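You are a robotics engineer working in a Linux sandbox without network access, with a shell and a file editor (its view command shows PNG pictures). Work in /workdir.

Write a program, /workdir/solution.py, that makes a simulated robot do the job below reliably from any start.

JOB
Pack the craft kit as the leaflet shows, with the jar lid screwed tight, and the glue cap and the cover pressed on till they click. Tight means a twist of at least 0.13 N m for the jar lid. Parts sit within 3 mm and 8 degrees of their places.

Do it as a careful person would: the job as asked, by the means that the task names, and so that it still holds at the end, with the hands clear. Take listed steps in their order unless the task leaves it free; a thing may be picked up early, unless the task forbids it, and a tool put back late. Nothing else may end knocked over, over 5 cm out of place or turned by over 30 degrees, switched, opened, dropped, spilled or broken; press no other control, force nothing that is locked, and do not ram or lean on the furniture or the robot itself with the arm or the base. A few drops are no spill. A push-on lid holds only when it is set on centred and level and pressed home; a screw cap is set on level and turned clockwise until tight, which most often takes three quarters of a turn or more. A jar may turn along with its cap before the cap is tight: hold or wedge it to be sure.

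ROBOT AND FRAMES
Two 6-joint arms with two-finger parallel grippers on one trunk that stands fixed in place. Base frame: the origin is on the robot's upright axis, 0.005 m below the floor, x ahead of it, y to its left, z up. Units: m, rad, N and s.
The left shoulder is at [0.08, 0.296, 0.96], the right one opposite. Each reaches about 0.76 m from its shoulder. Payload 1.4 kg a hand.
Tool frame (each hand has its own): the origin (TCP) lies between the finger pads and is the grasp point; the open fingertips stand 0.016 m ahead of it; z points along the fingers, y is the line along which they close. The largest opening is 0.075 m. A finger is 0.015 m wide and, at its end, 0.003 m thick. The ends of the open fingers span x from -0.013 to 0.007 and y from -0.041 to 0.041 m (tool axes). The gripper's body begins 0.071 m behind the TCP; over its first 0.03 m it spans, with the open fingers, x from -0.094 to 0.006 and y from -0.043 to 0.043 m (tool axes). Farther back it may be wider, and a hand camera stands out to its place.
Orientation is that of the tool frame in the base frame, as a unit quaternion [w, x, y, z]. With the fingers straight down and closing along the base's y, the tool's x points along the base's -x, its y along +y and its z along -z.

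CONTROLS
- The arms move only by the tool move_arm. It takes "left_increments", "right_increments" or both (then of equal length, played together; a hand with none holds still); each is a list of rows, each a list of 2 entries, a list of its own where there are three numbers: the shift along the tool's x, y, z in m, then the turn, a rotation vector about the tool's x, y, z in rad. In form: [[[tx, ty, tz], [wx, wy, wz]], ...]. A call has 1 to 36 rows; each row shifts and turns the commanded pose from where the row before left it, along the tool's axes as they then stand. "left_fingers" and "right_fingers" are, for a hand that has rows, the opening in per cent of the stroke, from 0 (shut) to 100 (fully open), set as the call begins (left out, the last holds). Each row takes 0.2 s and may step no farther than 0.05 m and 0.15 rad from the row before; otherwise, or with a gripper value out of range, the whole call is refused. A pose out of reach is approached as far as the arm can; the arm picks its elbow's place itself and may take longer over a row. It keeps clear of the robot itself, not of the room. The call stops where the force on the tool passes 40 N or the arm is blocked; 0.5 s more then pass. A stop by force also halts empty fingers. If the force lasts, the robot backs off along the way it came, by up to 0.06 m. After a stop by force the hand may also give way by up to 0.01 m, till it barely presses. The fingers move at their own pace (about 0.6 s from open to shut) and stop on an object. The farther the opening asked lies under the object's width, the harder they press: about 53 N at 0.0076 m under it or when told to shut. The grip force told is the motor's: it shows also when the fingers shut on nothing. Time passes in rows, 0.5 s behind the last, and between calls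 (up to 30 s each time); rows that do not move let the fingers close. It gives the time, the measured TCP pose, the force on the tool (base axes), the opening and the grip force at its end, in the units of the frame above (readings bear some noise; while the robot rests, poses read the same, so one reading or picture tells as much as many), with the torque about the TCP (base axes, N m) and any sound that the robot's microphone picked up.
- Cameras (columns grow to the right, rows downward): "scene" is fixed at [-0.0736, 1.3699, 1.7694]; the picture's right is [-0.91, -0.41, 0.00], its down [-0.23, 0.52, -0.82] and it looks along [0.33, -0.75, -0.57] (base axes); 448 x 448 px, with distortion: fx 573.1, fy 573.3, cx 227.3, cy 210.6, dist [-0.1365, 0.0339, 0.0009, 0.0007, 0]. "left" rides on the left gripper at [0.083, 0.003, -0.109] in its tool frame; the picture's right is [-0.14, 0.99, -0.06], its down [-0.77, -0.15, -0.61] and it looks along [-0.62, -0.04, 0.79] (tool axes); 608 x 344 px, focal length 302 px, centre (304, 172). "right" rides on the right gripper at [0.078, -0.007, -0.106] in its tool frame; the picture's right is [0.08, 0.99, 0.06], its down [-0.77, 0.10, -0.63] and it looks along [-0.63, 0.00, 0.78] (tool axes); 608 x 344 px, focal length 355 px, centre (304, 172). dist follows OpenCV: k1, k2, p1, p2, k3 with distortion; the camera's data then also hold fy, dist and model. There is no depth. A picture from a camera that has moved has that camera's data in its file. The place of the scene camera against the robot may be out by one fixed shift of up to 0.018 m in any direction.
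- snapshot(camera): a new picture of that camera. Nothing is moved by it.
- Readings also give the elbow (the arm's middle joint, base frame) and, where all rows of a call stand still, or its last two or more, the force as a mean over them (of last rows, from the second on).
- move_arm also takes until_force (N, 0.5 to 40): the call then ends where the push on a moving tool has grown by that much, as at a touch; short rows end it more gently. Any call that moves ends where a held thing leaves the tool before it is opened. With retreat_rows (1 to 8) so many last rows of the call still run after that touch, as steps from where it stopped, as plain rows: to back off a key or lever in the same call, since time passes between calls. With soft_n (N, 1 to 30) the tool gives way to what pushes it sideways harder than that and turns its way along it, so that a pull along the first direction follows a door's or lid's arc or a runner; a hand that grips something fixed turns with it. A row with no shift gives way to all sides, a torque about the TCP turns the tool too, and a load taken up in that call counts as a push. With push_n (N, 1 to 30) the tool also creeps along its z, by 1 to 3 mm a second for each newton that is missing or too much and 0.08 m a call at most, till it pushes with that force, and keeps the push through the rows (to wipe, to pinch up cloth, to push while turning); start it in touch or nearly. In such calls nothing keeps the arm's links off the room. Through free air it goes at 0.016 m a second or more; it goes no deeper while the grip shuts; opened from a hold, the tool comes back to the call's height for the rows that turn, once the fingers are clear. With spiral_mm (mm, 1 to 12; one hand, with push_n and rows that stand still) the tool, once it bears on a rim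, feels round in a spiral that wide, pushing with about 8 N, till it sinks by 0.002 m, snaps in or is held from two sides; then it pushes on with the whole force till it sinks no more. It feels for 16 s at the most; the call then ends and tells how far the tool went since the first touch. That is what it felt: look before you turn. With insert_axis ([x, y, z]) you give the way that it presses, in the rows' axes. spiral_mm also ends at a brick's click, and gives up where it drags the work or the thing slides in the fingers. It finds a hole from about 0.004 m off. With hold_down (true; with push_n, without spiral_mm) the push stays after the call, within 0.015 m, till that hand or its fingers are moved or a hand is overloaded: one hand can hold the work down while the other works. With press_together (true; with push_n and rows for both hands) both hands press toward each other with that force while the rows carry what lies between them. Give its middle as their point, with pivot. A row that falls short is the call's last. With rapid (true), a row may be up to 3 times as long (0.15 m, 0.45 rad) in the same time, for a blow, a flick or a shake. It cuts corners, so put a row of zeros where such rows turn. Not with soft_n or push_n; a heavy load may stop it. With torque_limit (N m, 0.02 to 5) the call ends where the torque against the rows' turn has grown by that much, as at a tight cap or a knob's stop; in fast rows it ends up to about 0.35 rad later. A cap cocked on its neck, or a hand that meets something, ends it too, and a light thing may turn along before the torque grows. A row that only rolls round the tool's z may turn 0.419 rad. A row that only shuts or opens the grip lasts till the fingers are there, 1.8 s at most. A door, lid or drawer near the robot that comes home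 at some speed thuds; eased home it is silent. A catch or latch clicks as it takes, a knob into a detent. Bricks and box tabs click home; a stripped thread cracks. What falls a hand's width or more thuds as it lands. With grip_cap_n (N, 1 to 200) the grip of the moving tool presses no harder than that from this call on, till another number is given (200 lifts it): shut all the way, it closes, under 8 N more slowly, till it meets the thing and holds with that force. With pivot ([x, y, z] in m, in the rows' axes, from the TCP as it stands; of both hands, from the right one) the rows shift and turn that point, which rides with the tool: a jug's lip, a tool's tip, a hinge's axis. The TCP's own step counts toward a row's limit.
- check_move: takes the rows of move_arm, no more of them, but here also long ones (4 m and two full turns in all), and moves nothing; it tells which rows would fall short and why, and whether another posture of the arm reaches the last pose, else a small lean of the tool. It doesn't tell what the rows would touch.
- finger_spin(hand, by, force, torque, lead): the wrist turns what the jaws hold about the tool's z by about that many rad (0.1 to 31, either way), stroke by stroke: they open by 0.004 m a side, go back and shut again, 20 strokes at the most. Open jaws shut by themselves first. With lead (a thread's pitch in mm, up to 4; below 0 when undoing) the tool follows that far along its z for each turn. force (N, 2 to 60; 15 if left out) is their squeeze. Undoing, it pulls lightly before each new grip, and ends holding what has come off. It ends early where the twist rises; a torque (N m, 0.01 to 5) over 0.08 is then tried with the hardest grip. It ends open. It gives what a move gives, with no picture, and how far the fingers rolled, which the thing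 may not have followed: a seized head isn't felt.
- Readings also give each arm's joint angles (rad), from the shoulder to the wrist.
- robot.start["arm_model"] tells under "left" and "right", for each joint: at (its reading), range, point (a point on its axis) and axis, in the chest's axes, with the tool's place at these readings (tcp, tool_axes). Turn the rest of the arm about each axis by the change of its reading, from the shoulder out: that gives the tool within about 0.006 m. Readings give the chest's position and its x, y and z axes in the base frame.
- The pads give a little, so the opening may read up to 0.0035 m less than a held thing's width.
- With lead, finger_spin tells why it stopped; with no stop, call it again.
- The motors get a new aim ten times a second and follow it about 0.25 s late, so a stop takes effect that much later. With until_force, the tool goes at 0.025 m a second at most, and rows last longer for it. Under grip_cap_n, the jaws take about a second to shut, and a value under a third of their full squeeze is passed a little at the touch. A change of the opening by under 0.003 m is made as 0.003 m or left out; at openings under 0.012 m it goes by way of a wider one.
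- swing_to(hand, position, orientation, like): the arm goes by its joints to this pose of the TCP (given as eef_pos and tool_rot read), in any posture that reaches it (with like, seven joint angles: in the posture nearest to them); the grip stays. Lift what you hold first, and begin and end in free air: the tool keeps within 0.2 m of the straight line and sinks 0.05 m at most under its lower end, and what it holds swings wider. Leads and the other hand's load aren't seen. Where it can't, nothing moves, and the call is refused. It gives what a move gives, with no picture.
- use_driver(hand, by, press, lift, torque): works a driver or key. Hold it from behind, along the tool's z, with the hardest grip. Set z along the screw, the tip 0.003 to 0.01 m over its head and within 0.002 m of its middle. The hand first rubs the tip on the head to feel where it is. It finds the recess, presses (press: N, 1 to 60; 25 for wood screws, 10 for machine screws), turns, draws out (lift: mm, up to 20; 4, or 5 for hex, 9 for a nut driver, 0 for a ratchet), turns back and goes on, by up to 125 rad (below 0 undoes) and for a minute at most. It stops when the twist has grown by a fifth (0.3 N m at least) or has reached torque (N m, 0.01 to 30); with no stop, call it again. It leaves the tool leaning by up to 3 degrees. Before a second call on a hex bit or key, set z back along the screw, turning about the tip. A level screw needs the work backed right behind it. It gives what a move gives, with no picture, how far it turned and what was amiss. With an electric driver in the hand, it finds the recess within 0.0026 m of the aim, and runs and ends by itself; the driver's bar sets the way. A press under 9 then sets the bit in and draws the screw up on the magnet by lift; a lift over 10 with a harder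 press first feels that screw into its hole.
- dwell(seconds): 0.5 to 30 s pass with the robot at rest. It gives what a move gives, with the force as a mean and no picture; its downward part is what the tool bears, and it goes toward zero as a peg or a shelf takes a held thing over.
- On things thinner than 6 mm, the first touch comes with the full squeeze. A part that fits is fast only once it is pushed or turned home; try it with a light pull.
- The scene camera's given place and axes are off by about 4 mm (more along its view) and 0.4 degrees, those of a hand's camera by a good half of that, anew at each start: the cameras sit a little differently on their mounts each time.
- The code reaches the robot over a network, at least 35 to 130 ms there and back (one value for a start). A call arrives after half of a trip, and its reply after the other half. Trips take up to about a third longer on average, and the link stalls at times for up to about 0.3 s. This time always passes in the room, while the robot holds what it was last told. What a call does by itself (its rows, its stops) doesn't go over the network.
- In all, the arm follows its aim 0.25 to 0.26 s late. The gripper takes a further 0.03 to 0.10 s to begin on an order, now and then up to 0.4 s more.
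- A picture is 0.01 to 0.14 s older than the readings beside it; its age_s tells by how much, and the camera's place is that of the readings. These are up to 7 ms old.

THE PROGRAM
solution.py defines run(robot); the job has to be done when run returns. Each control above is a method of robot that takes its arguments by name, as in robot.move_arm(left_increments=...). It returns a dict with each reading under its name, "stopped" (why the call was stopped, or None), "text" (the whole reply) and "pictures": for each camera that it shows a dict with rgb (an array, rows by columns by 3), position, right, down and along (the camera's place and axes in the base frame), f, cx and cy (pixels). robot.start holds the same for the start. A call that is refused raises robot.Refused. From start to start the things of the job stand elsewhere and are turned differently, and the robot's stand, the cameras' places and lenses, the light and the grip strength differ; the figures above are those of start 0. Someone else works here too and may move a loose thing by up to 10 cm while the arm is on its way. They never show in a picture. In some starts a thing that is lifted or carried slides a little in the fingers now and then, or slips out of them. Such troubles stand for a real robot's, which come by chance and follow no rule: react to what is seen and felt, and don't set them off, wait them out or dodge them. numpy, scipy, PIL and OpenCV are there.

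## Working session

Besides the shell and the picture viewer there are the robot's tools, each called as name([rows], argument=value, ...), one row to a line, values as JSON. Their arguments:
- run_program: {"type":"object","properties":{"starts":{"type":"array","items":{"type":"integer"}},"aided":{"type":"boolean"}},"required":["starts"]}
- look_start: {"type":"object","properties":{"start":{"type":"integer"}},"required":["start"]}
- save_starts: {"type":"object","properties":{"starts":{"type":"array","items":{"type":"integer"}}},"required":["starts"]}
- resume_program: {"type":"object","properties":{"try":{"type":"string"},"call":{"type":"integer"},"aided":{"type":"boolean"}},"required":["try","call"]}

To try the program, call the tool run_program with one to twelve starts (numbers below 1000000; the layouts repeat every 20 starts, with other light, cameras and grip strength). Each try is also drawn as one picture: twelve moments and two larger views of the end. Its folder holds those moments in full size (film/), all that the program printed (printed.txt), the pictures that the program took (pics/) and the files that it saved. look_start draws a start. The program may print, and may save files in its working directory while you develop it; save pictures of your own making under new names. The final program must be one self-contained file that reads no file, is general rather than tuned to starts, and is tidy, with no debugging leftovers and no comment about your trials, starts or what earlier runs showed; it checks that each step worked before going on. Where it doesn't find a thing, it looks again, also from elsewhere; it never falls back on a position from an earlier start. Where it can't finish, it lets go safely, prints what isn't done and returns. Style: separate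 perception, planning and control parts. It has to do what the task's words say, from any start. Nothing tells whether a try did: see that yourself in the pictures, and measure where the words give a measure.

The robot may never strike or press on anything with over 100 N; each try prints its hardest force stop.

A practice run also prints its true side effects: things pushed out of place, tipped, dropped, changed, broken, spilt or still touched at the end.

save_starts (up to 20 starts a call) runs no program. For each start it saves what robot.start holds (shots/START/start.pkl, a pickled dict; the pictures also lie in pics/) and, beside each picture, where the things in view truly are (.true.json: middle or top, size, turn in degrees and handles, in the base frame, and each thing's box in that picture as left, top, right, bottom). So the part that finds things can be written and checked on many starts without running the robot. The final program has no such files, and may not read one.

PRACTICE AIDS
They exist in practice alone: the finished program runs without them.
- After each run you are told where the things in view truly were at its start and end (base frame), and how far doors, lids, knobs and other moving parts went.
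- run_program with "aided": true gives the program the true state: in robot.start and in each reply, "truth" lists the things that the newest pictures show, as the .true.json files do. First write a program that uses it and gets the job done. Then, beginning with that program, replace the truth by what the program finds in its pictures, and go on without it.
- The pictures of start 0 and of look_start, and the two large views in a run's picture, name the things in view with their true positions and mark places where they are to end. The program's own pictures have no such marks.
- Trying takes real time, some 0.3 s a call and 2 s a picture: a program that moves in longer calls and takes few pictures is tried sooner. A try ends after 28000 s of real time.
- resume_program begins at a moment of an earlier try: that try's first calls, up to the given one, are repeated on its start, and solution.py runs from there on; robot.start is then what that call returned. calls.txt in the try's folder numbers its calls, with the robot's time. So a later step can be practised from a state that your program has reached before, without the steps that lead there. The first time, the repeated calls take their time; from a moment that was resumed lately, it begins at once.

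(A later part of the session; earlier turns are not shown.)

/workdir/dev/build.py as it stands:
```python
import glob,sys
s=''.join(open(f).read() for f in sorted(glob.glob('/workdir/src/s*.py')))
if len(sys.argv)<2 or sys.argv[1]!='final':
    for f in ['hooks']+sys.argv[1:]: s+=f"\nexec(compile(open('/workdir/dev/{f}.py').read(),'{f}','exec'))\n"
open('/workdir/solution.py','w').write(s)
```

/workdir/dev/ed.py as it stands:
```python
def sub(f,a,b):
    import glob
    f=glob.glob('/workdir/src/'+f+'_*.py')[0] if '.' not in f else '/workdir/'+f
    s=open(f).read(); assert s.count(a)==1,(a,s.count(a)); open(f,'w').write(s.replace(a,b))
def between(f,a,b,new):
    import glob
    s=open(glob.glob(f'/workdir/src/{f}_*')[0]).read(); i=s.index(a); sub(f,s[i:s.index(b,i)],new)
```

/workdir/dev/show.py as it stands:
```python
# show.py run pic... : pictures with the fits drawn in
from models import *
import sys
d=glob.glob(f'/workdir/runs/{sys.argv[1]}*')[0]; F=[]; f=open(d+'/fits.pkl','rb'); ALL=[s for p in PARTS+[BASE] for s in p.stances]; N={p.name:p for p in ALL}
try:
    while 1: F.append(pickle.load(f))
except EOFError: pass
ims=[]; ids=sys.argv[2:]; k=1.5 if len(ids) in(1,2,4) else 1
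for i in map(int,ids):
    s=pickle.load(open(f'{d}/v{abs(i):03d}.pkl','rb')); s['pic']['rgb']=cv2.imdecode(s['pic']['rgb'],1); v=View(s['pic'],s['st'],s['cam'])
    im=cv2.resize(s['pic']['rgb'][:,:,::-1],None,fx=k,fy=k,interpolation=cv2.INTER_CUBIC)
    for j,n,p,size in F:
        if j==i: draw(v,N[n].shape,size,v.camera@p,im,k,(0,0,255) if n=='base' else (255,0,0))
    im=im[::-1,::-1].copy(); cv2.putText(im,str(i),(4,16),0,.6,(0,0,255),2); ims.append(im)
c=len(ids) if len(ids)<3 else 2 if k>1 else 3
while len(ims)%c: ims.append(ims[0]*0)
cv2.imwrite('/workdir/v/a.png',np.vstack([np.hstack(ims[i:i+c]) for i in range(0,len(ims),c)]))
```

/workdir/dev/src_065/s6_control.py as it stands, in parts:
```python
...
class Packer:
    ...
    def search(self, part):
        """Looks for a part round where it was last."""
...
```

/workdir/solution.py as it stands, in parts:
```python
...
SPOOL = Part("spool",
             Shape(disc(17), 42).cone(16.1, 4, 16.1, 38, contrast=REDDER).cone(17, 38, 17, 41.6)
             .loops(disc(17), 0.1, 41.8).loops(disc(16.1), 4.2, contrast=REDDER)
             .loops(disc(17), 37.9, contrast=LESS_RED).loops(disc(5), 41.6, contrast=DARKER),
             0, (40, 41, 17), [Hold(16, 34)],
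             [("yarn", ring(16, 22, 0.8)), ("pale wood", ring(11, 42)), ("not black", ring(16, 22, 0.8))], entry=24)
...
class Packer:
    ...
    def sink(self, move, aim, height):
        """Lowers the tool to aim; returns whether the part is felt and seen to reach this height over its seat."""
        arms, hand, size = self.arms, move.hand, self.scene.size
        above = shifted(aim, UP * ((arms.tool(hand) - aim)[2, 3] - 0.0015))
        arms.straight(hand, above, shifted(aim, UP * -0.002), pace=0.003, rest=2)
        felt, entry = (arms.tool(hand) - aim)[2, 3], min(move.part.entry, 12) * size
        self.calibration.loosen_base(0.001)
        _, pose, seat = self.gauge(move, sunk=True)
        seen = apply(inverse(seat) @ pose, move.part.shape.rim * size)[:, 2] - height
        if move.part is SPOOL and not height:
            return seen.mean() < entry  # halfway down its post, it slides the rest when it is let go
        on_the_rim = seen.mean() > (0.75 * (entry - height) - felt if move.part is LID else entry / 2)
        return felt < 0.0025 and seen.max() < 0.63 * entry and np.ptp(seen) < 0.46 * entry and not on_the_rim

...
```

```bash
cd /workdir && sed -n '330,780p' runs/067_start317/log.txt | grep -nE "MOVE|gauge|SETB|DONE|base q" | cut -c1-140 | head -70
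```

```text
4: gauge [-1.6  0.2  9.8  0.1  0.2  0. ] TRUE [-0.2 -1. ] z[ 9.3 24.3] tilt1 yaw179.0
8:    fit 52 base q0.67 c1.00 sh0.65 n749 [ 0.4 -0.6 -0.6 -0.  -0.1  0.2]
12: gauge [ 0.   0.2  9.6 -0.2  0.1  0.1] TRUE [0. 1.] z[ 9.3 24.3] tilt1 yaw179.0
15:    fit 53 base q0.66 c1.00 sh0.65 n744 [ 0.5 -0.9 -1.1 -0.  -0.1 -0. ]
19: gaugeS [ 0.2  0.7  0.1  0.2 -0.1  0.2] TRUE [0. 1.] z[ 0.3 14.3] tilt0 yaw179.0
24:    fit 54 base q0.64 c1.00 sh0.73 n821 [ 0.4  0.3 -0.  -0.1  0.  -0.1]
28: DONE grey chalk TRUE [-0.7 -0.3] z[ 0.3 14.3] tilt0 yaw180.0
29:MOVE @141 pink chalk seat right lean27 w15 cost1.0 [535.1 -35.4] [ 385.  -143.5] cpu54
32:    fit 55 base q0.77 c1.00 sh0.08 n73 [ 0.7  0.7  0.1  0.  -0.1 -0.1]
36:    fit 56 base q0.75 c1.00 sh0.07 n72 [ 1.2  0.3  0.5 -0.1 -0.2 -0.1]
51:    fit 59 base q0.68 c1.00 sh0.66 n739 [ 0.3  0.  -0.2  0.1  0.  -0.1]
76: gauge [-3.6 -0.8 29.1  0.1  0.2  0.2] TRUE [ 0.5 -1.8] z[28.3 43.3] tilt0 yaw0.0
80:    fit 60 base q0.64 c1.00 sh0.66 n725 [0.4 0.5 0.4 0.2 0.  0.1]
84: gauge [-0.2 -0.   9.  -0.2 -0.1 -0.1] TRUE [-0.2  1.3] z[ 8.3 22.3] tilt0 yaw0.0
87:    fit 61 base q0.39 c1.00 sh0.65 n706 [ 1.6  1.5 -0.6  0.2 -0.4 -0.5]
88:    fit 61 base q0.40 c1.00 sh0.65 n708 [ 1.8  1.7 -0.6  0.3 -0.3 -0.1]
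89:    fit 61 base q0.40 c1.00 sh0.65 n706 [ 0.9 -1.9 -0.6  0.3 -0.3 -2.6]
90:SETBACK lost sight of the pink chalk or its seat
95:    fit 62 base q0.62 c1.00 sh0.07 n68 [10.5 -2.   4.6  0.4  0.1  0.2]
104:    fit 63 base q0.35 c1.00 sh0.10 n99 [ 4.   2.   3.8  0.2 -0.5 -3.6]
142:MOVE @200 pink chalk seat right lean27 w15 cost1.6 [535.9 -35.3] [ 394.6 -138.2] cpu67
145:    fit 80 base q0.77 c1.00 sh0.10 n97 [ 0.8  0.2 -0.2  0.  -0.2  0.1]
149:    fit 81 base q0.76 c1.00 sh0.11 n104 [ 0.2  1.8 -0.1  0.  -0.1  0.3]
165:    fit 84 base q0.68 c1.00 sh0.66 n743 [ 0.9 -1.8 -0.1  0.1  0.   0.1]
169: gauge [-5.1 -0.  28.6 -0.1  0.3  0. ] TRUE [-1.2 -3.8] z[27.3 42.3] tilt0 yaw-1.0
173:    fit 85 base q0.65 c1.00 sh0.65 n718 [ 0.9 -1.8  0.2  0.2  0.1 -0. ]
177: gauge [ 0.3  0.2  9.2 -0.  -0.1  0.1] TRUE [-0.6  1.2] z[ 8.3 23.3] tilt0 yaw0.0
180:    fit 86 base q0.41 c1.00 sh0.64 n699 [ 2.1  0.2 -0.8  0.1 -0.2 -0.3]
181:    fit 86 base q0.59 c1.00 sh0.65 n706 [ 5.   0.7 -1.  -0.   0.2 -0.2]
182:    fit 86 base q0.64 c1.00 sh0.65 n713 [ 4.6  1.6 -1.1 -0.   0.2 -2.6]
192: gaugeS [ 1.2  0.7  5.4  1.  -5.   0.3] TRUE [0.1 4.3] z[ 1.3 21.3] tilt6 yaw0.0
196:    fit 87 base q0.66 c1.00 sh0.64 n706 [ 4.2  0.7  0.5  0.1  0.  -0.2]
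200: gauge [ 2.4  1.  12.7  1.1 -4.9  0.3] TRUE [-0.9  4.4] z[ 9.3 29.3] tilt6 yaw0.0
203:    fit 88 base q0.66 c1.00 sh0.64 n719 [ 2.8  0.3 -0.2  0.1  0.  -0.2]
207: gauge [-0.5  0.  11.4  0.3 -0.3 -0. ] TRUE [-0.2  1.3] z[ 9.3 25.3] tilt1 yaw0.0
213:    fit 89 base q0.67 c1.00 sh0.65 n716 [ 1.9  1.   0.5  0.1 -0.1  0.1]
217: gauge [ 0.4 -1.1  8.2  0.   0.  -0.2] TRUE [0.9 2.2] z[ 7.3 22.3] tilt0 yaw0.0
220:    fit 90 base q0.66 c1.00 sh0.64 n715 [ 1.3  1.4  0.7 -0.  -0.   0.2]
224: gauge [ 0.9 -0.8  9.8  0.1 -0.2 -0.2] TRUE [0.9 2.2] z[ 9.3 24.3] tilt1 yaw0.0
227:    fit 91 base q0.66 c1.00 sh0.65 n720 [ 0.7  1.7 -0.1 -0.1  0.   0.2]
231: gauge [ 0.9 -0.5 10.6 -0.  -0.1 -0. ] TRUE [-0.1  2.3] z[ 9.3 24.3] tilt0 yaw0.0
234:    fit 92 base q0.66 c1.00 sh0.65 n717 [ 0.9  1.  -1.2 -0.   0.1  0.1]
238: gaugeS [-2.4  0.2  3.4 -0.5  0.2  0.3] TRUE [-1.3  0.4] z[ 2.3 16.3] tilt1 yaw0.0
243:    fit 93 base q0.42 c1.00 sh0.63 n700 [ 0.3  2.6  0.4  0.1  0.1 -0.2]
244:    fit 93 base q0.42 c1.00 sh0.63 n699 [ 0.2  2.5  0.4  0.1  0.1 -0.3]
245:    fit 93 base q0.65 c1.00 sh0.66 n739 [-2.6  0.5  0.5  0.1 -0.  -2.7]
249: gauge [-0.2  0.8 12.7  0.4 -1.4  0.2] TRUE [-0.2  1.3] z[10.3 27.3] tilt2 yaw0.0
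254:    fit 94 base q0.67 c1.00 sh0.65 n726 [ 0.3 -0.2  0.4  0.  -0.1 -0.1]
258: gauge [ 1.   1.  10.2  0.2  0.1 -0.2] TRUE [-0.   3.3] z[ 9.3 23.3] tilt0 yaw0.0
261:    fit 95 base q0.67 c1.00 sh0.64 n711 [ 0.3 -0.3  0.   0.1 -0.1  0. ]
265: gauge [ 2.2  0.2  9.6 -0.2 -0.   0.1] TRUE [0.1 4.3] z[ 8.3 23.3] tilt0 yaw0.0
268:    fit 96 base q0.39 c1.00 sh0.64 n701 [ 2.   1.2 -0.1 -0.3  0.  -0.7]
269:    fit 96 base q0.43 c1.00 sh0.63 n693 [ 4.3  2.5 -1.5  0.1  0.  -0.3]
270:    fit 96 base q0.64 c1.00 sh0.64 n706 [ 3.8 -2.  -1.7 -0.   0.2 -2.7]
280:SETBACK the base has moved
286:    fit 97 base q0.72 c1.00 sh0.12 n122 [4.4 4.6 0.2 0.  0.  0.2]
316:    fit 98 base q0.70 c1.00 sh0.15 n147 [ 3.4  1.7  1.2 -0.3 -0.  -0.2]
318:MOVE @254 pink chalk seat right lean27 w15 cost1.6 [536.1 -37.3] [ 415.6 -130.9] cpu73
321:    fit 99 base q0.71 c1.00 sh0.16 n158 [ 1.4  1.4  0.3 -0.3 -0.1 -0.3]
325:    fit 100 base q0.66 c1.00 sh0.18 n169 [ 1.4  1.2 -0.   0.  -0.2 -0.1]
342:    fit 103 base q0.69 c1.00 sh0.65 n736 [ 1.8 -0.2 -0.3  0.1 -0.  -0. ]
346: gauge [-4.5 -1.4 29.1  0.1  0.1  0.4] TRUE [ 1.4 -2.9] z[28.3 43.3] tilt0 yaw1.0
349:    fit 104 base q0.66 c1.00 sh0.65 n716 [ 1.8 -0.1  0.3  0.  -0.1 -0. ]
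353: gauge [-0.1 -0.3  9.  -0.1  0.1  0. ] TRUE [0.8 1.2] z[ 8.3 23.3] tilt0 yaw0.0
356:    fit 105 base q0.40 c1.00 sh0.64 n705 [ 2.3  0.4 -0.8  0.2 -0.2 -0.1]
357:    fit 105 base q0.39 c1.00 sh0.65 n710 [ 1.   0.8 -0.7  0.1 -0.5  0.7]
358:    fit 105 base q0.41 c1.00 sh0.64 n704 [ 2.8 -0.2 -0.8  0.2 -0.2 -2.4]
359:SETBACK lost sight of the pink chalk or its seat
364:    fit 106 base q0.52 c1.00 sh0.15 n144 [ 8.  -1.5  5.2 -0.2 -0.4  0. ]
365:    fit 106 base q0.51 c1.00 sh0.14 n135 [ 7.3 -3.9  6.7 -0.1 -0.4  0. ]
```

```bash
cd /workdir && sed -n '404,422p' runs/067_start317/log.txt | grep -vE "dep " | cut -c1-150; sed -n '500,522p' runs/067_start317/log.txt | grep -E "move" | cut -c1-150;  sed -n '678,688p' runs/067_start317/log.txt | grep -E "move" | cut -c1-150; cd dev && python show.py 067_start317 -60 -61 -85 -86
```

```text
    fit 59 pink chalk q0.66 c0.18 sh0.43 n100 [ 0.6  0.1 -0.2 -0.   0.1  0. ]
 gauge [-3.6 -0.8 29.1  0.1  0.2  0.2] TRUE [ 0.5 -1.8] z[28.3 43.3] tilt0 yaw0.0
  #153 move r n7 t227.4 [ 377.4 -147.2  780.3] F [-1.3 -1.3  1. ] Mz 0.05 o 0.0134 {'until_force': 22} 
  #154 move r n2 t228.4 [ 378.1 -146.4  780.3] F [ 1.8  1.  -1.2] Mz -0.01 o 0.0134 {'until_force': 22} 
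  #155 pic 60
    fit 60 base q0.64 c1.00 sh0.66 n725 [0.4 0.5 0.4 0.2 0.  0.1]
    fit 60 pink chalk q0.76 c0.20 sh0.43 n100 [ 0.  -0.   0.  -0.   0.1 -0. ]
    fit 60 pink chalk q0.75 c0.20 sh0.42 n99 [-0.3 -0.1  0.2 -0.   0.3 -0. ]
 gauge [-0.2 -0.   9.  -0.2 -0.1 -0.1] TRUE [-0.2  1.3] z[ 8.3 22.3] tilt0 yaw0.0
  #156 move r n8 t230.9 [ 382.4 -145.2  773.1] F [-2.7 -1.  12.6] Mz -0.01 o 0.0136  
  #157 pic 61
    fit 61 base q0.39 c1.00 sh0.65 n706 [ 1.6  1.5 -0.6  0.2 -0.4 -0.5]
    fit 61 base q0.40 c1.00 sh0.65 n708 [ 1.8  1.7 -0.6  0.3 -0.3 -0.1]
    fit 61 base q0.40 c1.00 sh0.65 n706 [ 0.9 -1.9 -0.6  0.3 -0.3 -2.6]
SETBACK lost sight of the pink chalk or its seat
  #158 move r n5 t233.2 [ 386.3 -143.1  774.7] F [-2.7 -2.1  0.9] Mz 0.02 o 0.0136  
  #159 move r n7 t235.2 [ 389.9 -142.6  806.7] F [-0.5  1.5 -1.9] Mz 0.0 o 0.0136  
  #160 move r n12 t238.3 [530.2 -45.8 788.3] F [-2.  -0.6  1.7] Mz -0.02 o 0.0134  
  #213 move r n2 t322.9 [ 389.4 -143.7  780.7] F [0.8 0.3 0.2] Mz -0.04 o 0.0134 {'until_force': 22} 
  #215 move r n8 t325.4 [ 395.2 -140.9  774.5] F [-2.7 -1.2  9.2] Mz 0.0 o 0.0136  
  #217 move r n5 t327.9 [ 397.6 -140.5  775.2] F [-3.1 -2.5  2.3] Mz 0.03 o 0.0136  
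  #269 move r n8 t390.7 [ 413.7 -133.1  772.9] F [-4.7 -2.3 15.9] Mz 0.0 o 0.0134  
```

View /workdir/v/a.png

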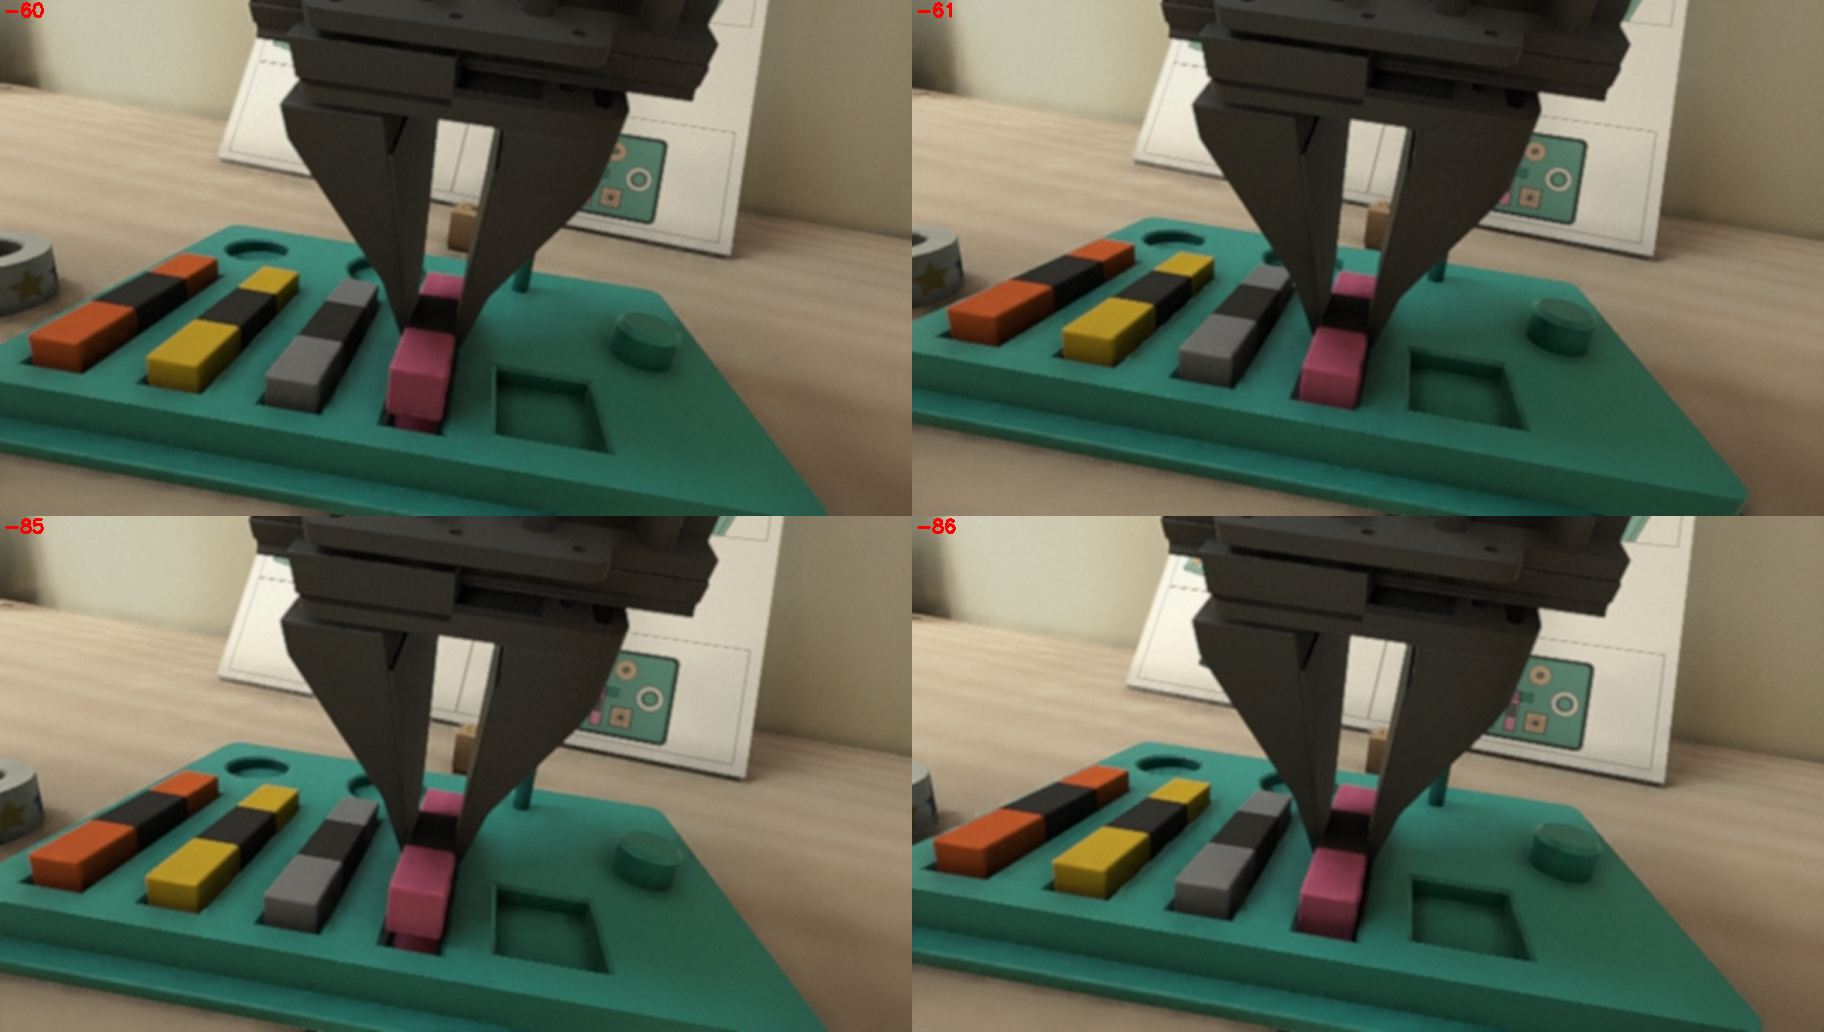

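```bash
cd /workdir && sed -n '688,900p' runs/067_start317/log.txt | grep -E "MOVE|gauge|SETB|DONE" | cut -c1-140 | head -20; cat src/s2_track.py
```

```text
SETBACK lost sight of the pink chalk or its seat
MOVE @280 pink chalk seat right lean21 w15 cost1.8 [539.4 -36.1] [ 426.8 -124.9] cpu76
 gauge [-1.3  4.  27.3  0.5 -2.3  0.3] TRUE [-3.6 -2.3] z[27.3 44.3] tilt2 yaw1.0
 gauge [-1.  -2.8  9.6 -0.3 -0.1 -0.6] TRUE [ 2.6 -1. ] z[ 9.3 24.3] tilt1 yaw0.0
 gauge [ 0.1  0.2 11.   0.2  0.  -0.3] TRUE [-0.2  1.3] z[10.3 25.3] tilt1 yaw0.0
 gaugeS [-0.6 -0.3  0.4 -0.1 -0.2  0.1] TRUE [0.7 0.2] z[ 0.3 15.3] tilt0 yaw0.0
 DONE pink chalk TRUE [-0.2  1.3] z[ 0.3 14.3] tilt0 yaw0.0
MOVE @310 stamp seat right lean27 w30 cost1.0 [ 541.9 -133.8] [ 418.2 -163.5] cpu79
 gauge [-0.8 -0.8 27.7 -0.3  0.2  0. ] TRUE [-0.2  0.9] z[27.3 53.3] tilt0 yaw90.0
# ======================================================================================
# Perception
# ======================================================================================


class View:
    """A picture of a hand camera, with the arm's readings at that moment."""

    FINGER = [(6, 0, 16), (-6, 0, 16), (6, 2, 16), (7, 9, -14), (8, 28, -55), (8, 28, -70), (-72, 0, -62)]
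    PALM = list(itertools.product((8, -94), (-66, 66), (-62, -90)))

    def __init__(self, picture, readings, hand):
        reading = tool_reading(readings, hand)
        self.hand, self.joints, self.opening = hand, backward(hand, reading), readings[hand + "_opening"]
        self.focal, self.centre = picture["f"], np.array([picture["cx"], picture["cy"]]) - 0.5
        u, _, v = np.linalg.svd(np.array([picture["right"], picture["down"], picture["along"]]).T)
        self.given_mount = inverse(reading) @ frame(picture["position"], u @ v)
        self.image = cv2.GaussianBlur(np.asarray(picture["rgb"], np.float32), (0, 0), 0.6)
        self.table_colour = None
        self.place(reading, self.given_mount)

    def place(self, tool, mount):
        """Sets where the tool and the camera truly are, and masks the gripper out."""
        self.tool, self.camera = tool, tool @ mount
        self.free = np.ones(self.image.shape[:2], np.uint8)
        finger = np.array(self.FINGER) * MM + [0, self.opening / 2, 0]
        for side in (-1, 1):
            self.blank(self.free, apply(tool, finger[[0, 1, 2, 3, 6]] * [1, side, 1]), 4)
            self.blank(self.free, apply(tool, finger[[1, 3, 4, 5, 6]] * [1, side, 1]), 5)
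        self.blank(self.free, apply(tool, np.array(self.PALM) * MM), 12)

    def pixels(self, points):
        local = (points - self.camera[:3, 3]) @ self.camera[:3, :3]
        return local[..., :2] * (self.focal / np.maximum(local[..., 2:], 0.002)) + self.centre

    def blank(self, mask, points, margin):
        polygon = cv2.convexHull(np.clip(self.pixels(points), -2e4, 2e4).round().astype(np.int32))
        cv2.fillConvexPoly(mask, polygon, 0)
        cv2.polylines(mask, [polygon], True, 0, 2 * margin)

    def mask_without(self, hulls):
        mask = self.free.copy()
        for hull in hulls:
            self.blank(mask, hull, 3)
        return mask

    @staticmethod
    def within(pixels, mask):
        height, width = mask.shape
        x, y = pixels[..., 0] + 0.5, pixels[..., 1] + 0.5
        inside = (x > 4) & (x < width - 4) & (y > 4) & (y < height - 4)
        return inside & (mask[(y * inside).astype(int), (x * inside).astype(int)] > 0)

    def edge_pixels(self, points, tangents):
        pixels = self.pixels(points)
        along = unit(self.pixels(points + 1e-4 * tangents) - pixels)
        return pixels, along[..., ::-1] * [1, -1]

    def nearest_edges(self, pixels, normals, contrasts, spread):
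        """For each pixel: the offset of the likeliest edge along its normal, and a weight."""
        reach = max(2.5, np.ceil(2.5 * spread)) + 3
        offsets = np.arange(-reach, reach + 0.1, 0.5)
        line = pixels[:, None] + offsets[:, None] * normals[:, None]
        own = sum(sample(self.image, line + k * normals[:, None, ::-1] * [1, -1]) for k in (-0.7, 0.7)) / 2
        profile, count = own.copy(), np.ones(len(own))
        for k in (-2, -1, 1, 2):
            alike = (norm(np.roll(pixels, k, 0) - pixels) < 9) & ((np.roll(normals, k, 0) * normals).sum(1) > 0.8)
            profile[alike] += np.roll(own, k, 0)[alike]
            count += alike
        profile /= count[:, None, None]
        tinted = np.einsum("npc,nc->np", profile, contrasts[:, :3])
        slope = np.select([contrasts[:, 3:] > 0, contrasts.any(1, keepdims=True)],
                          [tinted[:, 6:-6] - np.maximum(tinted[:, :-12], tinted[:, 12:]),
                           tinted[:, 7:-5] - tinted[:, 5:-7]], norm(profile[:, 7:-5] - profile[:, 5:-7]))
        before, here, after, offsets = slope[:, :-2], np.maximum(slope[:, 1:-1], 0), slope[:, 2:], offsets[7:-7]
        score = here / (here + 5) * np.exp(-0.5 * (offsets / spread) ** 2) * ((here >= before) & (here > after))
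        best = np.arange(len(pixels)), score.argmax(1)
        curve = np.minimum(before[best] - 2 * here[best] + after[best], -1e-6)
        return offsets[best[1]] + np.clip(0.25 * (before[best] - after[best]) / curve, -0.5, 0.5), score[best]

    def edge_field(self):
        """Edge strength and direction per pixel, as a vector of the doubled angle."""
        gx, gy = cv2.Sobel(self.image, -1, 1, 0) / 8, cv2.Sobel(self.image, -1, 0, 1) / 8
        xx, xy, yy = (np.einsum("ijc,ijc->ij", a, b) for a, b in ((gx, gx), (gx, gy), (gy, gy)))
        return cv2.GaussianBlur(np.dstack([xx - yy, 2 * xy]) * (self.free / (xx + yy + 16))[..., None], (0, 0), 1.5)

    def tones(self):
        """The pixels' tones against the table as it shows in this picture."""
        colours = self.image[self.free > 0][::7]
        table = colours[(np.abs(tones_of(colours / self.table_colour)) < [0.1, 0.16, 0.35]).all(1)]
        return tones_of(self.image / np.median(np.vstack([table, [self.table_colour] * 300]), 0).astype(np.float32))

    def likeness(self, colour, pixels):
        """From 0 to 1: how well the pixels match a colour of the palette, or with "not", fail to."""
        middle, spread = PALETTE[colour.removeprefix("not ")]
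        distance = np.square((sample(self.tones, pixels) - middle) / spread).sum(-1)
        return 1 - 1 / (1 + (distance / 4) ** 3) if colour.startswith("not ") else 1 / (1 + (distance / 7) ** 3)


def tones_of(colours):
    """Red over green, blue over green and brightness, on a soft log scale; the table's colour counts as (1, 1, 1)."""
    red, green, blue = np.moveaxis(np.log(colours + 0.4), -1, 0)
    return np.stack([red - green, blue - green, np.log((colours.mean(-1) + 0.4) / 1.4)], -1)


def sample(image, pixels):
    """Bilinear samples at an array of pixels."""
    count = pixels.size // 2
    grid = np.zeros((count // 256 + 1, 256, 2), np.float32)
    grid.reshape(-1, 2)[:count] = pixels.reshape(-1, 2)
    values = cv2.remap(image, grid, None, cv2.INTER_LINEAR, borderMode=cv2.BORDER_REPLICATE)
    return values.reshape(-1, *image.shape[2:])[:count].reshape(pixels.shape[:-1] + image.shape[2:])


def doubled(normals):
    return np.stack([normals[..., 0] ** 2 - normals[..., 1] ** 2, 2 * normals[..., 0] * normals[..., 1]], -1)


class Fit:
    """Fits a shape's edges to a picture, starting from a guess.

    leeway holds the standard deviations of the guess: three shifts and three turns along the given axes.
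    """

    def __init__(self, view, shape, size, guess, leeway, hidden_by=(), search=0, spread=3, axes=np.eye(3)):
        self.view, self.shape, self.size, self.guess = view, shape, size, guess
        self.stiffness = np.kron(np.eye(2), axes) @ np.diag(1 / np.square(leeway)) @ np.kron(np.eye(2), axes.T)
        self.mask = view.mask_without(hidden_by)
        self.pose, self.quality, self.count, self.share = guess, 0.0, 0, 0.0
        self.covariance = np.linalg.inv(self.stiffness)
        for start in [guess] + (self._seeds(search) if search else []):
            self._refine(start, spread)

    @property
    def support(self):
        """The quality, marked down where it rests on few edges."""
        return self.quality * self.count / (self.count + 15)

    def departure(self):
        """By how many pixels the edges found lie off those of the guess."""
        rows = self._rows(self.pose, self._edges(self.pose)[0])[2]
        return np.sqrt(np.mean(np.square(rows @ twist_between(self.pose, self.guess))))

    def _edges(self, pose):
        marks = self.shape.edges(apply(inverse(pose), self.view.camera[:3, 3]) / self.size)
        keep = self.view.within(self.view.pixels(apply(pose, marks[:, :3] * self.size)), self.mask)
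        return marks[keep], keep.sum() / max(len(keep), 1)

    def _rows(self, pose, marks):
        """Pixels and normals of the edges, and how a twist of the shape moves them along the normals."""
        view, points = self.view, apply(pose, marks[:, :3] * self.size)
        pixels, normals = view.edge_pixels(points, marks[:, 3:6] @ pose[:3, :3].T)
        depth = (points - view.camera[:3, 3]) @ view.camera[:3, 2:3]
        push = np.c_[normals * view.focal, -(normals * (pixels - view.centre)).sum(1)] / depth @ view.camera[:3, :3].T
        return pixels, normals, np.c_[push, np.cross(points - pose[:3, 3], push)]

    def _seeds(self, search):
        """Poses near the guess at which the edges, slid over the picture, match best."""
        marks, found = self._edges(self.guess)[0], []
        if len(marks) < 12:
            return []
        marks = marks[::len(marks) // 200 + 1]
        steps = np.arange(-search, search + 1, 2.0)
        slides = np.stack(np.meshgrid(steps, steps), -1).reshape(-1, 2)
        turn_step = 4 / max(np.abs(self._rows(self.guess, marks)[2][:, 5]).max(), 1e-6)
        turn_count = min(int(2 / np.sqrt(self.stiffness[5, 5]) / turn_step), 4)
        for k in range(-turn_count, turn_count + 1):
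            pose = nudged(self.guess, np.r_[0, 0, 0, UP * k * turn_step])
            pixels, normals, rows = self._rows(pose, marks)
            score = np.einsum("spk,pk->s", sample(self.view.edge_field, pixels + slides[:, None]), doubled(normals))
            grid = score.reshape(len(steps), -1)
            solver = np.linalg.solve(rows.T @ rows + 4 * self.stiffness, rows.T)
            found += [(score[i], pose, solver @ (normals @ slides[i]))
                      for i in np.flatnonzero((grid == cv2.dilate(grid, np.ones((3, 3)))) & (grid > 0.6 * grid.max()))]
        return [nudged(pose, twist) for _, pose, twist in sorted(found, key=lambda f: -f[0])[:3]]

    def _refine(self, pose, spread):
        for spreads in ((spread, spread, 2, 2), (1.5, 1.2, 1, 1, 1)):
            marks, share = self._edges(pose)
            if len(marks) < 12:
                return
            for s in spreads:
                pixels, normals, rows = self._rows(pose, marks)
                offsets, weights = self.view.nearest_edges(pixels, normals, marks[:, 6:], s)
                weighted = rows.T * weights / (s * s * (0.5 + len(marks) / 200))
                covariance = np.linalg.inv(weighted @ rows + self.stiffness)
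                pull = weighted @ offsets + self.stiffness @ twist_between(pose, self.guess)
                pose = nudged(pose, covariance @ pull)
        if weights.sum() / (len(marks) + 15) > self.support:
            self.pose, self.quality, self.count, self.share = pose, weights.mean(), len(marks), share
            self.covariance = covariance
```

```bash
cd /workdir/dev && cat > t_spool.py <<'EOF'
import glob,re,numpy as np
rows=[]
for f in sorted(glob.glob('/workdir/runs/0[456]*_start*/log.txt')):
    part=None
    for l in open(f):
        if l.startswith('MOVE'): part=l.split()[2]
        if part=='spool' and l.startswith(' gaugeS') and 'TRUE' in l:
            v=[np.array(x.split(),float) for x in re.findall(r'\[([^\]]*)\]',l)]
            if v[0][2]<11.5: rows.append((f[14:26],np.hypot(*v[0][:2]),v[0][2],np.hypot(*v[0][3:5]),np.hypot(*v[1]),v[2][0],int(re.search(r'tilt(\d+)',l)[1])))
print(len(rows))
for r in sorted(rows,key=lambda r:-r[3])[:14]: print(r[0],'seen off %.1f z %.1f tilt %.0f | true off %.1f z %.1f tilt %d'%r[1:])
print('truly bad:')
for r in rows:
    if r[4]>4 or r[6]>12: print(r[0],'seen off %.1f z %.1f tilt %.0f | true off %.1f z %.1f tilt %d'%r[1:])
EOF
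python t_spool.py
```

```text
130
067_start312 seen off 20.8 z 7.0 tilt 29 | true off 16.3 z 6.1 tilt 47
066_start297 seen off 9.6 z -0.8 tilt 13 | true off 0.7 z 0.6 tilt 1
042_start177 seen off 8.9 z -0.8 tilt 12 | true off 0.6 z 0.6 tilt 1
067_start317 seen off 8.7 z -0.4 tilt 12 | true off 0.4 z 0.6 tilt 1
046_start217 seen off 7.1 z -0.5 tilt 9 | true off 1.1 z -0.4 tilt 2
059_start259 seen off 2.3 z 9.1 tilt 6 | true off 1.2 z 5.6 tilt 6
040_start166 seen off 1.5 z 3.2 tilt 5 | true off 1.0 z 1.2 tilt 4
067_start319 seen off 1.8 z 1.9 tilt 4 | true off 0.5 z -0.4 tilt 4
044_start205 seen off 1.3 z 1.5 tilt 3 | true off 0.5 z -0.3 tilt 3
064_start286 seen off 1.6 z 1.5 tilt 3 | true off 1.3 z -0.8 tilt 3
056_start237 seen off 0.3 z 0.9 tilt 1 | true off 0.7 z 0.6 tilt 2
066_start305 seen off 0.4 z 1.1 tilt 1 | true off 1.2 z -0.3 tilt 1
044_start202 seen off 0.2 z 0.3 tilt 1 | true off 0.1 z -0.2 tilt 1
042_start177 seen off 0.4 z 2.2 tilt 1 | true off 1.1 z -0.4 tilt 2
truly bad:
055_start234 seen off 0.5 z 1.8 tilt 0 | true off 1.1 z 1.3 tilt 180
055_start235 seen off 0.6 z 0.4 tilt 0 | true off 0.6 z 0.5 tilt 179
067_start312 seen off 20.8 z 7.0 tilt 29 | true off 16.3 z 6.1 tilt 47
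```

```bash
cd /workdir/dev && cat > e_.py <<'EOF'
from ed import *
sub('s6', """        if move.part is SPOOL and not height:
            return seen.mean() < entry  # halfway down its post, it slides the rest when it is let go
""", """        if move.part is SPOOL and not height:  # halfway down its post, it slides the rest when it is let go
            return seen.mean() < entry and np.ptp(seen) < entry
""")
EOF
python e_.py && cd .. && diff -r src dev/src_065; python dev/build.py final && awk 'length>120' solution.py | wc -l; grep -n "#" solution.py | grep -v "=====" | cut -c1-170; grep -n "print(" solution.py; python -m pyflakes solution.py 2>&1 | head
python - <<'EOF'
import ast,re,collections
s=open('/workdir/solution.py').read(); t=ast.parse(s)
names=[n.name for n in ast.walk(t) if isinstance(n,(ast.FunctionDef,ast.ClassDef))]+[x.id for n in t.body if isinstance(n,ast.Assign) for tg in n.targets for x in ast.walk(tg) if isinstance(x,ast.Name)]
c=collections.Counter(re.findall(r'\w+',s)); print('used once:',[n for n in names if c[n]<2])
EOF
```

```text
diff -r src/s6_control.py dev/src_065/s6_control.py
424,425c424,425
<         if move.part is SPOOL and not height:  # halfway down its post, it slides the rest when it is let go
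<             return seen.mean() < entry and np.ptp(seen) < entry
---
>         if move.part is SPOOL and not height:
>             return seen.mean() < entry  # halfway down its post, it slides the rest when it is let go
0
18:# Geometry
105:# Arm kinematics. Joints: yaw, shoulder, elbow, wrist pitch, wrist side, roll.
170:# The kit (nominal sizes in mm; one common scale is measured at run time)
174:# How the colour changes toward the inside of an edge (r, g, b), and whether it is a thin line rather than a step.
437:LID_MOUTH = Shape(disc(18.5), 11).loops(disc(15.9), 10.9, contrast=DARKER)  # all that tells an upturned lid
453:BY_THE_ROLL = Hold(21.5, 42, None, (84, -1))  # for the base, once the roll covers its hub
456:# Colours as (middle, spread) of the tones that View.tones gives.
472:# Perception
669:    ARM = {"left": slice(0, 12), "right": slice(12, 24)}  # joint offsets, sag per lever, camera turn
783:# Leeway for a part's pose, by where it is: standard deviations of three shifts (m) and three turns (rad).
1182:# Planning
1189:DRAG_ATTITUDES = ([-0.3, -0.15, 0, 0.15, 0.3],  # swings, leans and rolls
1191:SURVEY = np.array([  # postures for looking round: turn toward the middle, reach, height, lean, roll
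1195:SHELF = (upright(0.05, 0, 0.805), (0.255, 0.86, 0), 0.064)  # the trunk's plate that carries the arms
1197:# Balls (x, y, z, radius; mm, tool frame) that enclose a finger, measured from its pad, and the rest of the hand.
1204:FIELD_OF_VIEW = np.array([0.88, 0.49])  # tangents of the half angles
1673:            cost += 40 * max(reach[fetch[:, -1].argmin(), -1] - 0.47, 0)  # the cover is too big to hand over
1726:# Control
1730:DEAD_BAND = np.array([0.0003, 0.0025, 0.0009, 0.0026, 0.0034, 0.0037])  # how far each joint trails its aim
1731:TOUCH, GUARD_FORCE = 9, 22  # N
1732:HARDEST_GRIP = 200  # N
1733:TIGHT = 0.14  # N m
1734:TIGHTENING = [(34, 0.17), (35, 0.16), (36, 0.15), (36, TIGHT)]  # push (N) and twist (N m), as the jar keeps slipping
1735:SCREWING = (2.5, 22)  # rad; a lid that binds sooner, or still doesn't after that, hasn't caught the thread
1736:MOST_STEPS = 30  # for each part
1869:    # ---- getting about and looking
1955:    # ---- taking and leaving
2037:    # ---- the kinds of move
2113:    # ---- putting a part into its seat
2148:        if move.part is SPOOL and not height:  # halfway down its post, it slides the rest when it is let go
2189:    # ---- the job
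2211:                print(setback)
2254:                print(setback)
2263:        print(setback)
2265:    print("Not done: " + ", ".join(part.name for part in undone) if undone else "The kit is packed.")
python3.13: No module named pyflakes
used once: []
```

```bash
cd /workdir && grep -nE '"""' src/s1_shapes.py src/s3_calib.py | cut -c1-160; grep -niE "trial|start [0-9]|earlier run|debug|todo|hack" src/*.py
```

```text
src/s1_shapes.py:12:    """Edges of a rigid thing, with a height map that tells which of them it hides itself.
src/s1_shapes.py:15:    """
src/s1_shapes.py:72:        """The pose in which the shape lies on its side, over the origin."""
src/s1_shapes.py:76:        """Marks of the edges and silhouettes that show from this eye point."""
src/s1_shapes.py:98:    """A shape laid over by a quarter turn about its y axis."""
src/s1_shapes.py:111:    """Shapes that stand together and hide each other. A member is (shape, place, stride); stride 0 only hides."""
src/s3_calib.py:2:    """Kalman filter over the arms' errors, the kit's scale and the base's pose, fed with sightings of the base."""
src/s3_calib.py:27:        """Metres per nominal millimetre of the kit."""
src/s3_calib.py:41:        """Where the tool truly is at these joint readings."""
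src/s3_calib.py:46:        """The joint readings at which the tool truly is at these poses."""
src/s3_calib.py:62:        """Measures each camera's colour cast on the table in front of the robot."""
src/s3_calib.py:70:        """Measures where a hand's camera sits against the open fingertips; returns whether they were made out."""
src/s3_calib.py:86:        """Allows for the base having moved by about this much, to the pose if one is given."""
src/s3_calib.py:93:        """Takes a sighting in, unless it is at odds with what is known."""
```

```bash
cd /workdir && python dev/build.py final && grep -c "np.ptp(seen) < entry$" solution.py; grep -nE "open\(|exec\(|truth|pickle" solution.py; python -c "import solution" && cp solution.py dev/final_068.py && ls runs | tail -2
```

```text
1
067_start319
067_start320
```

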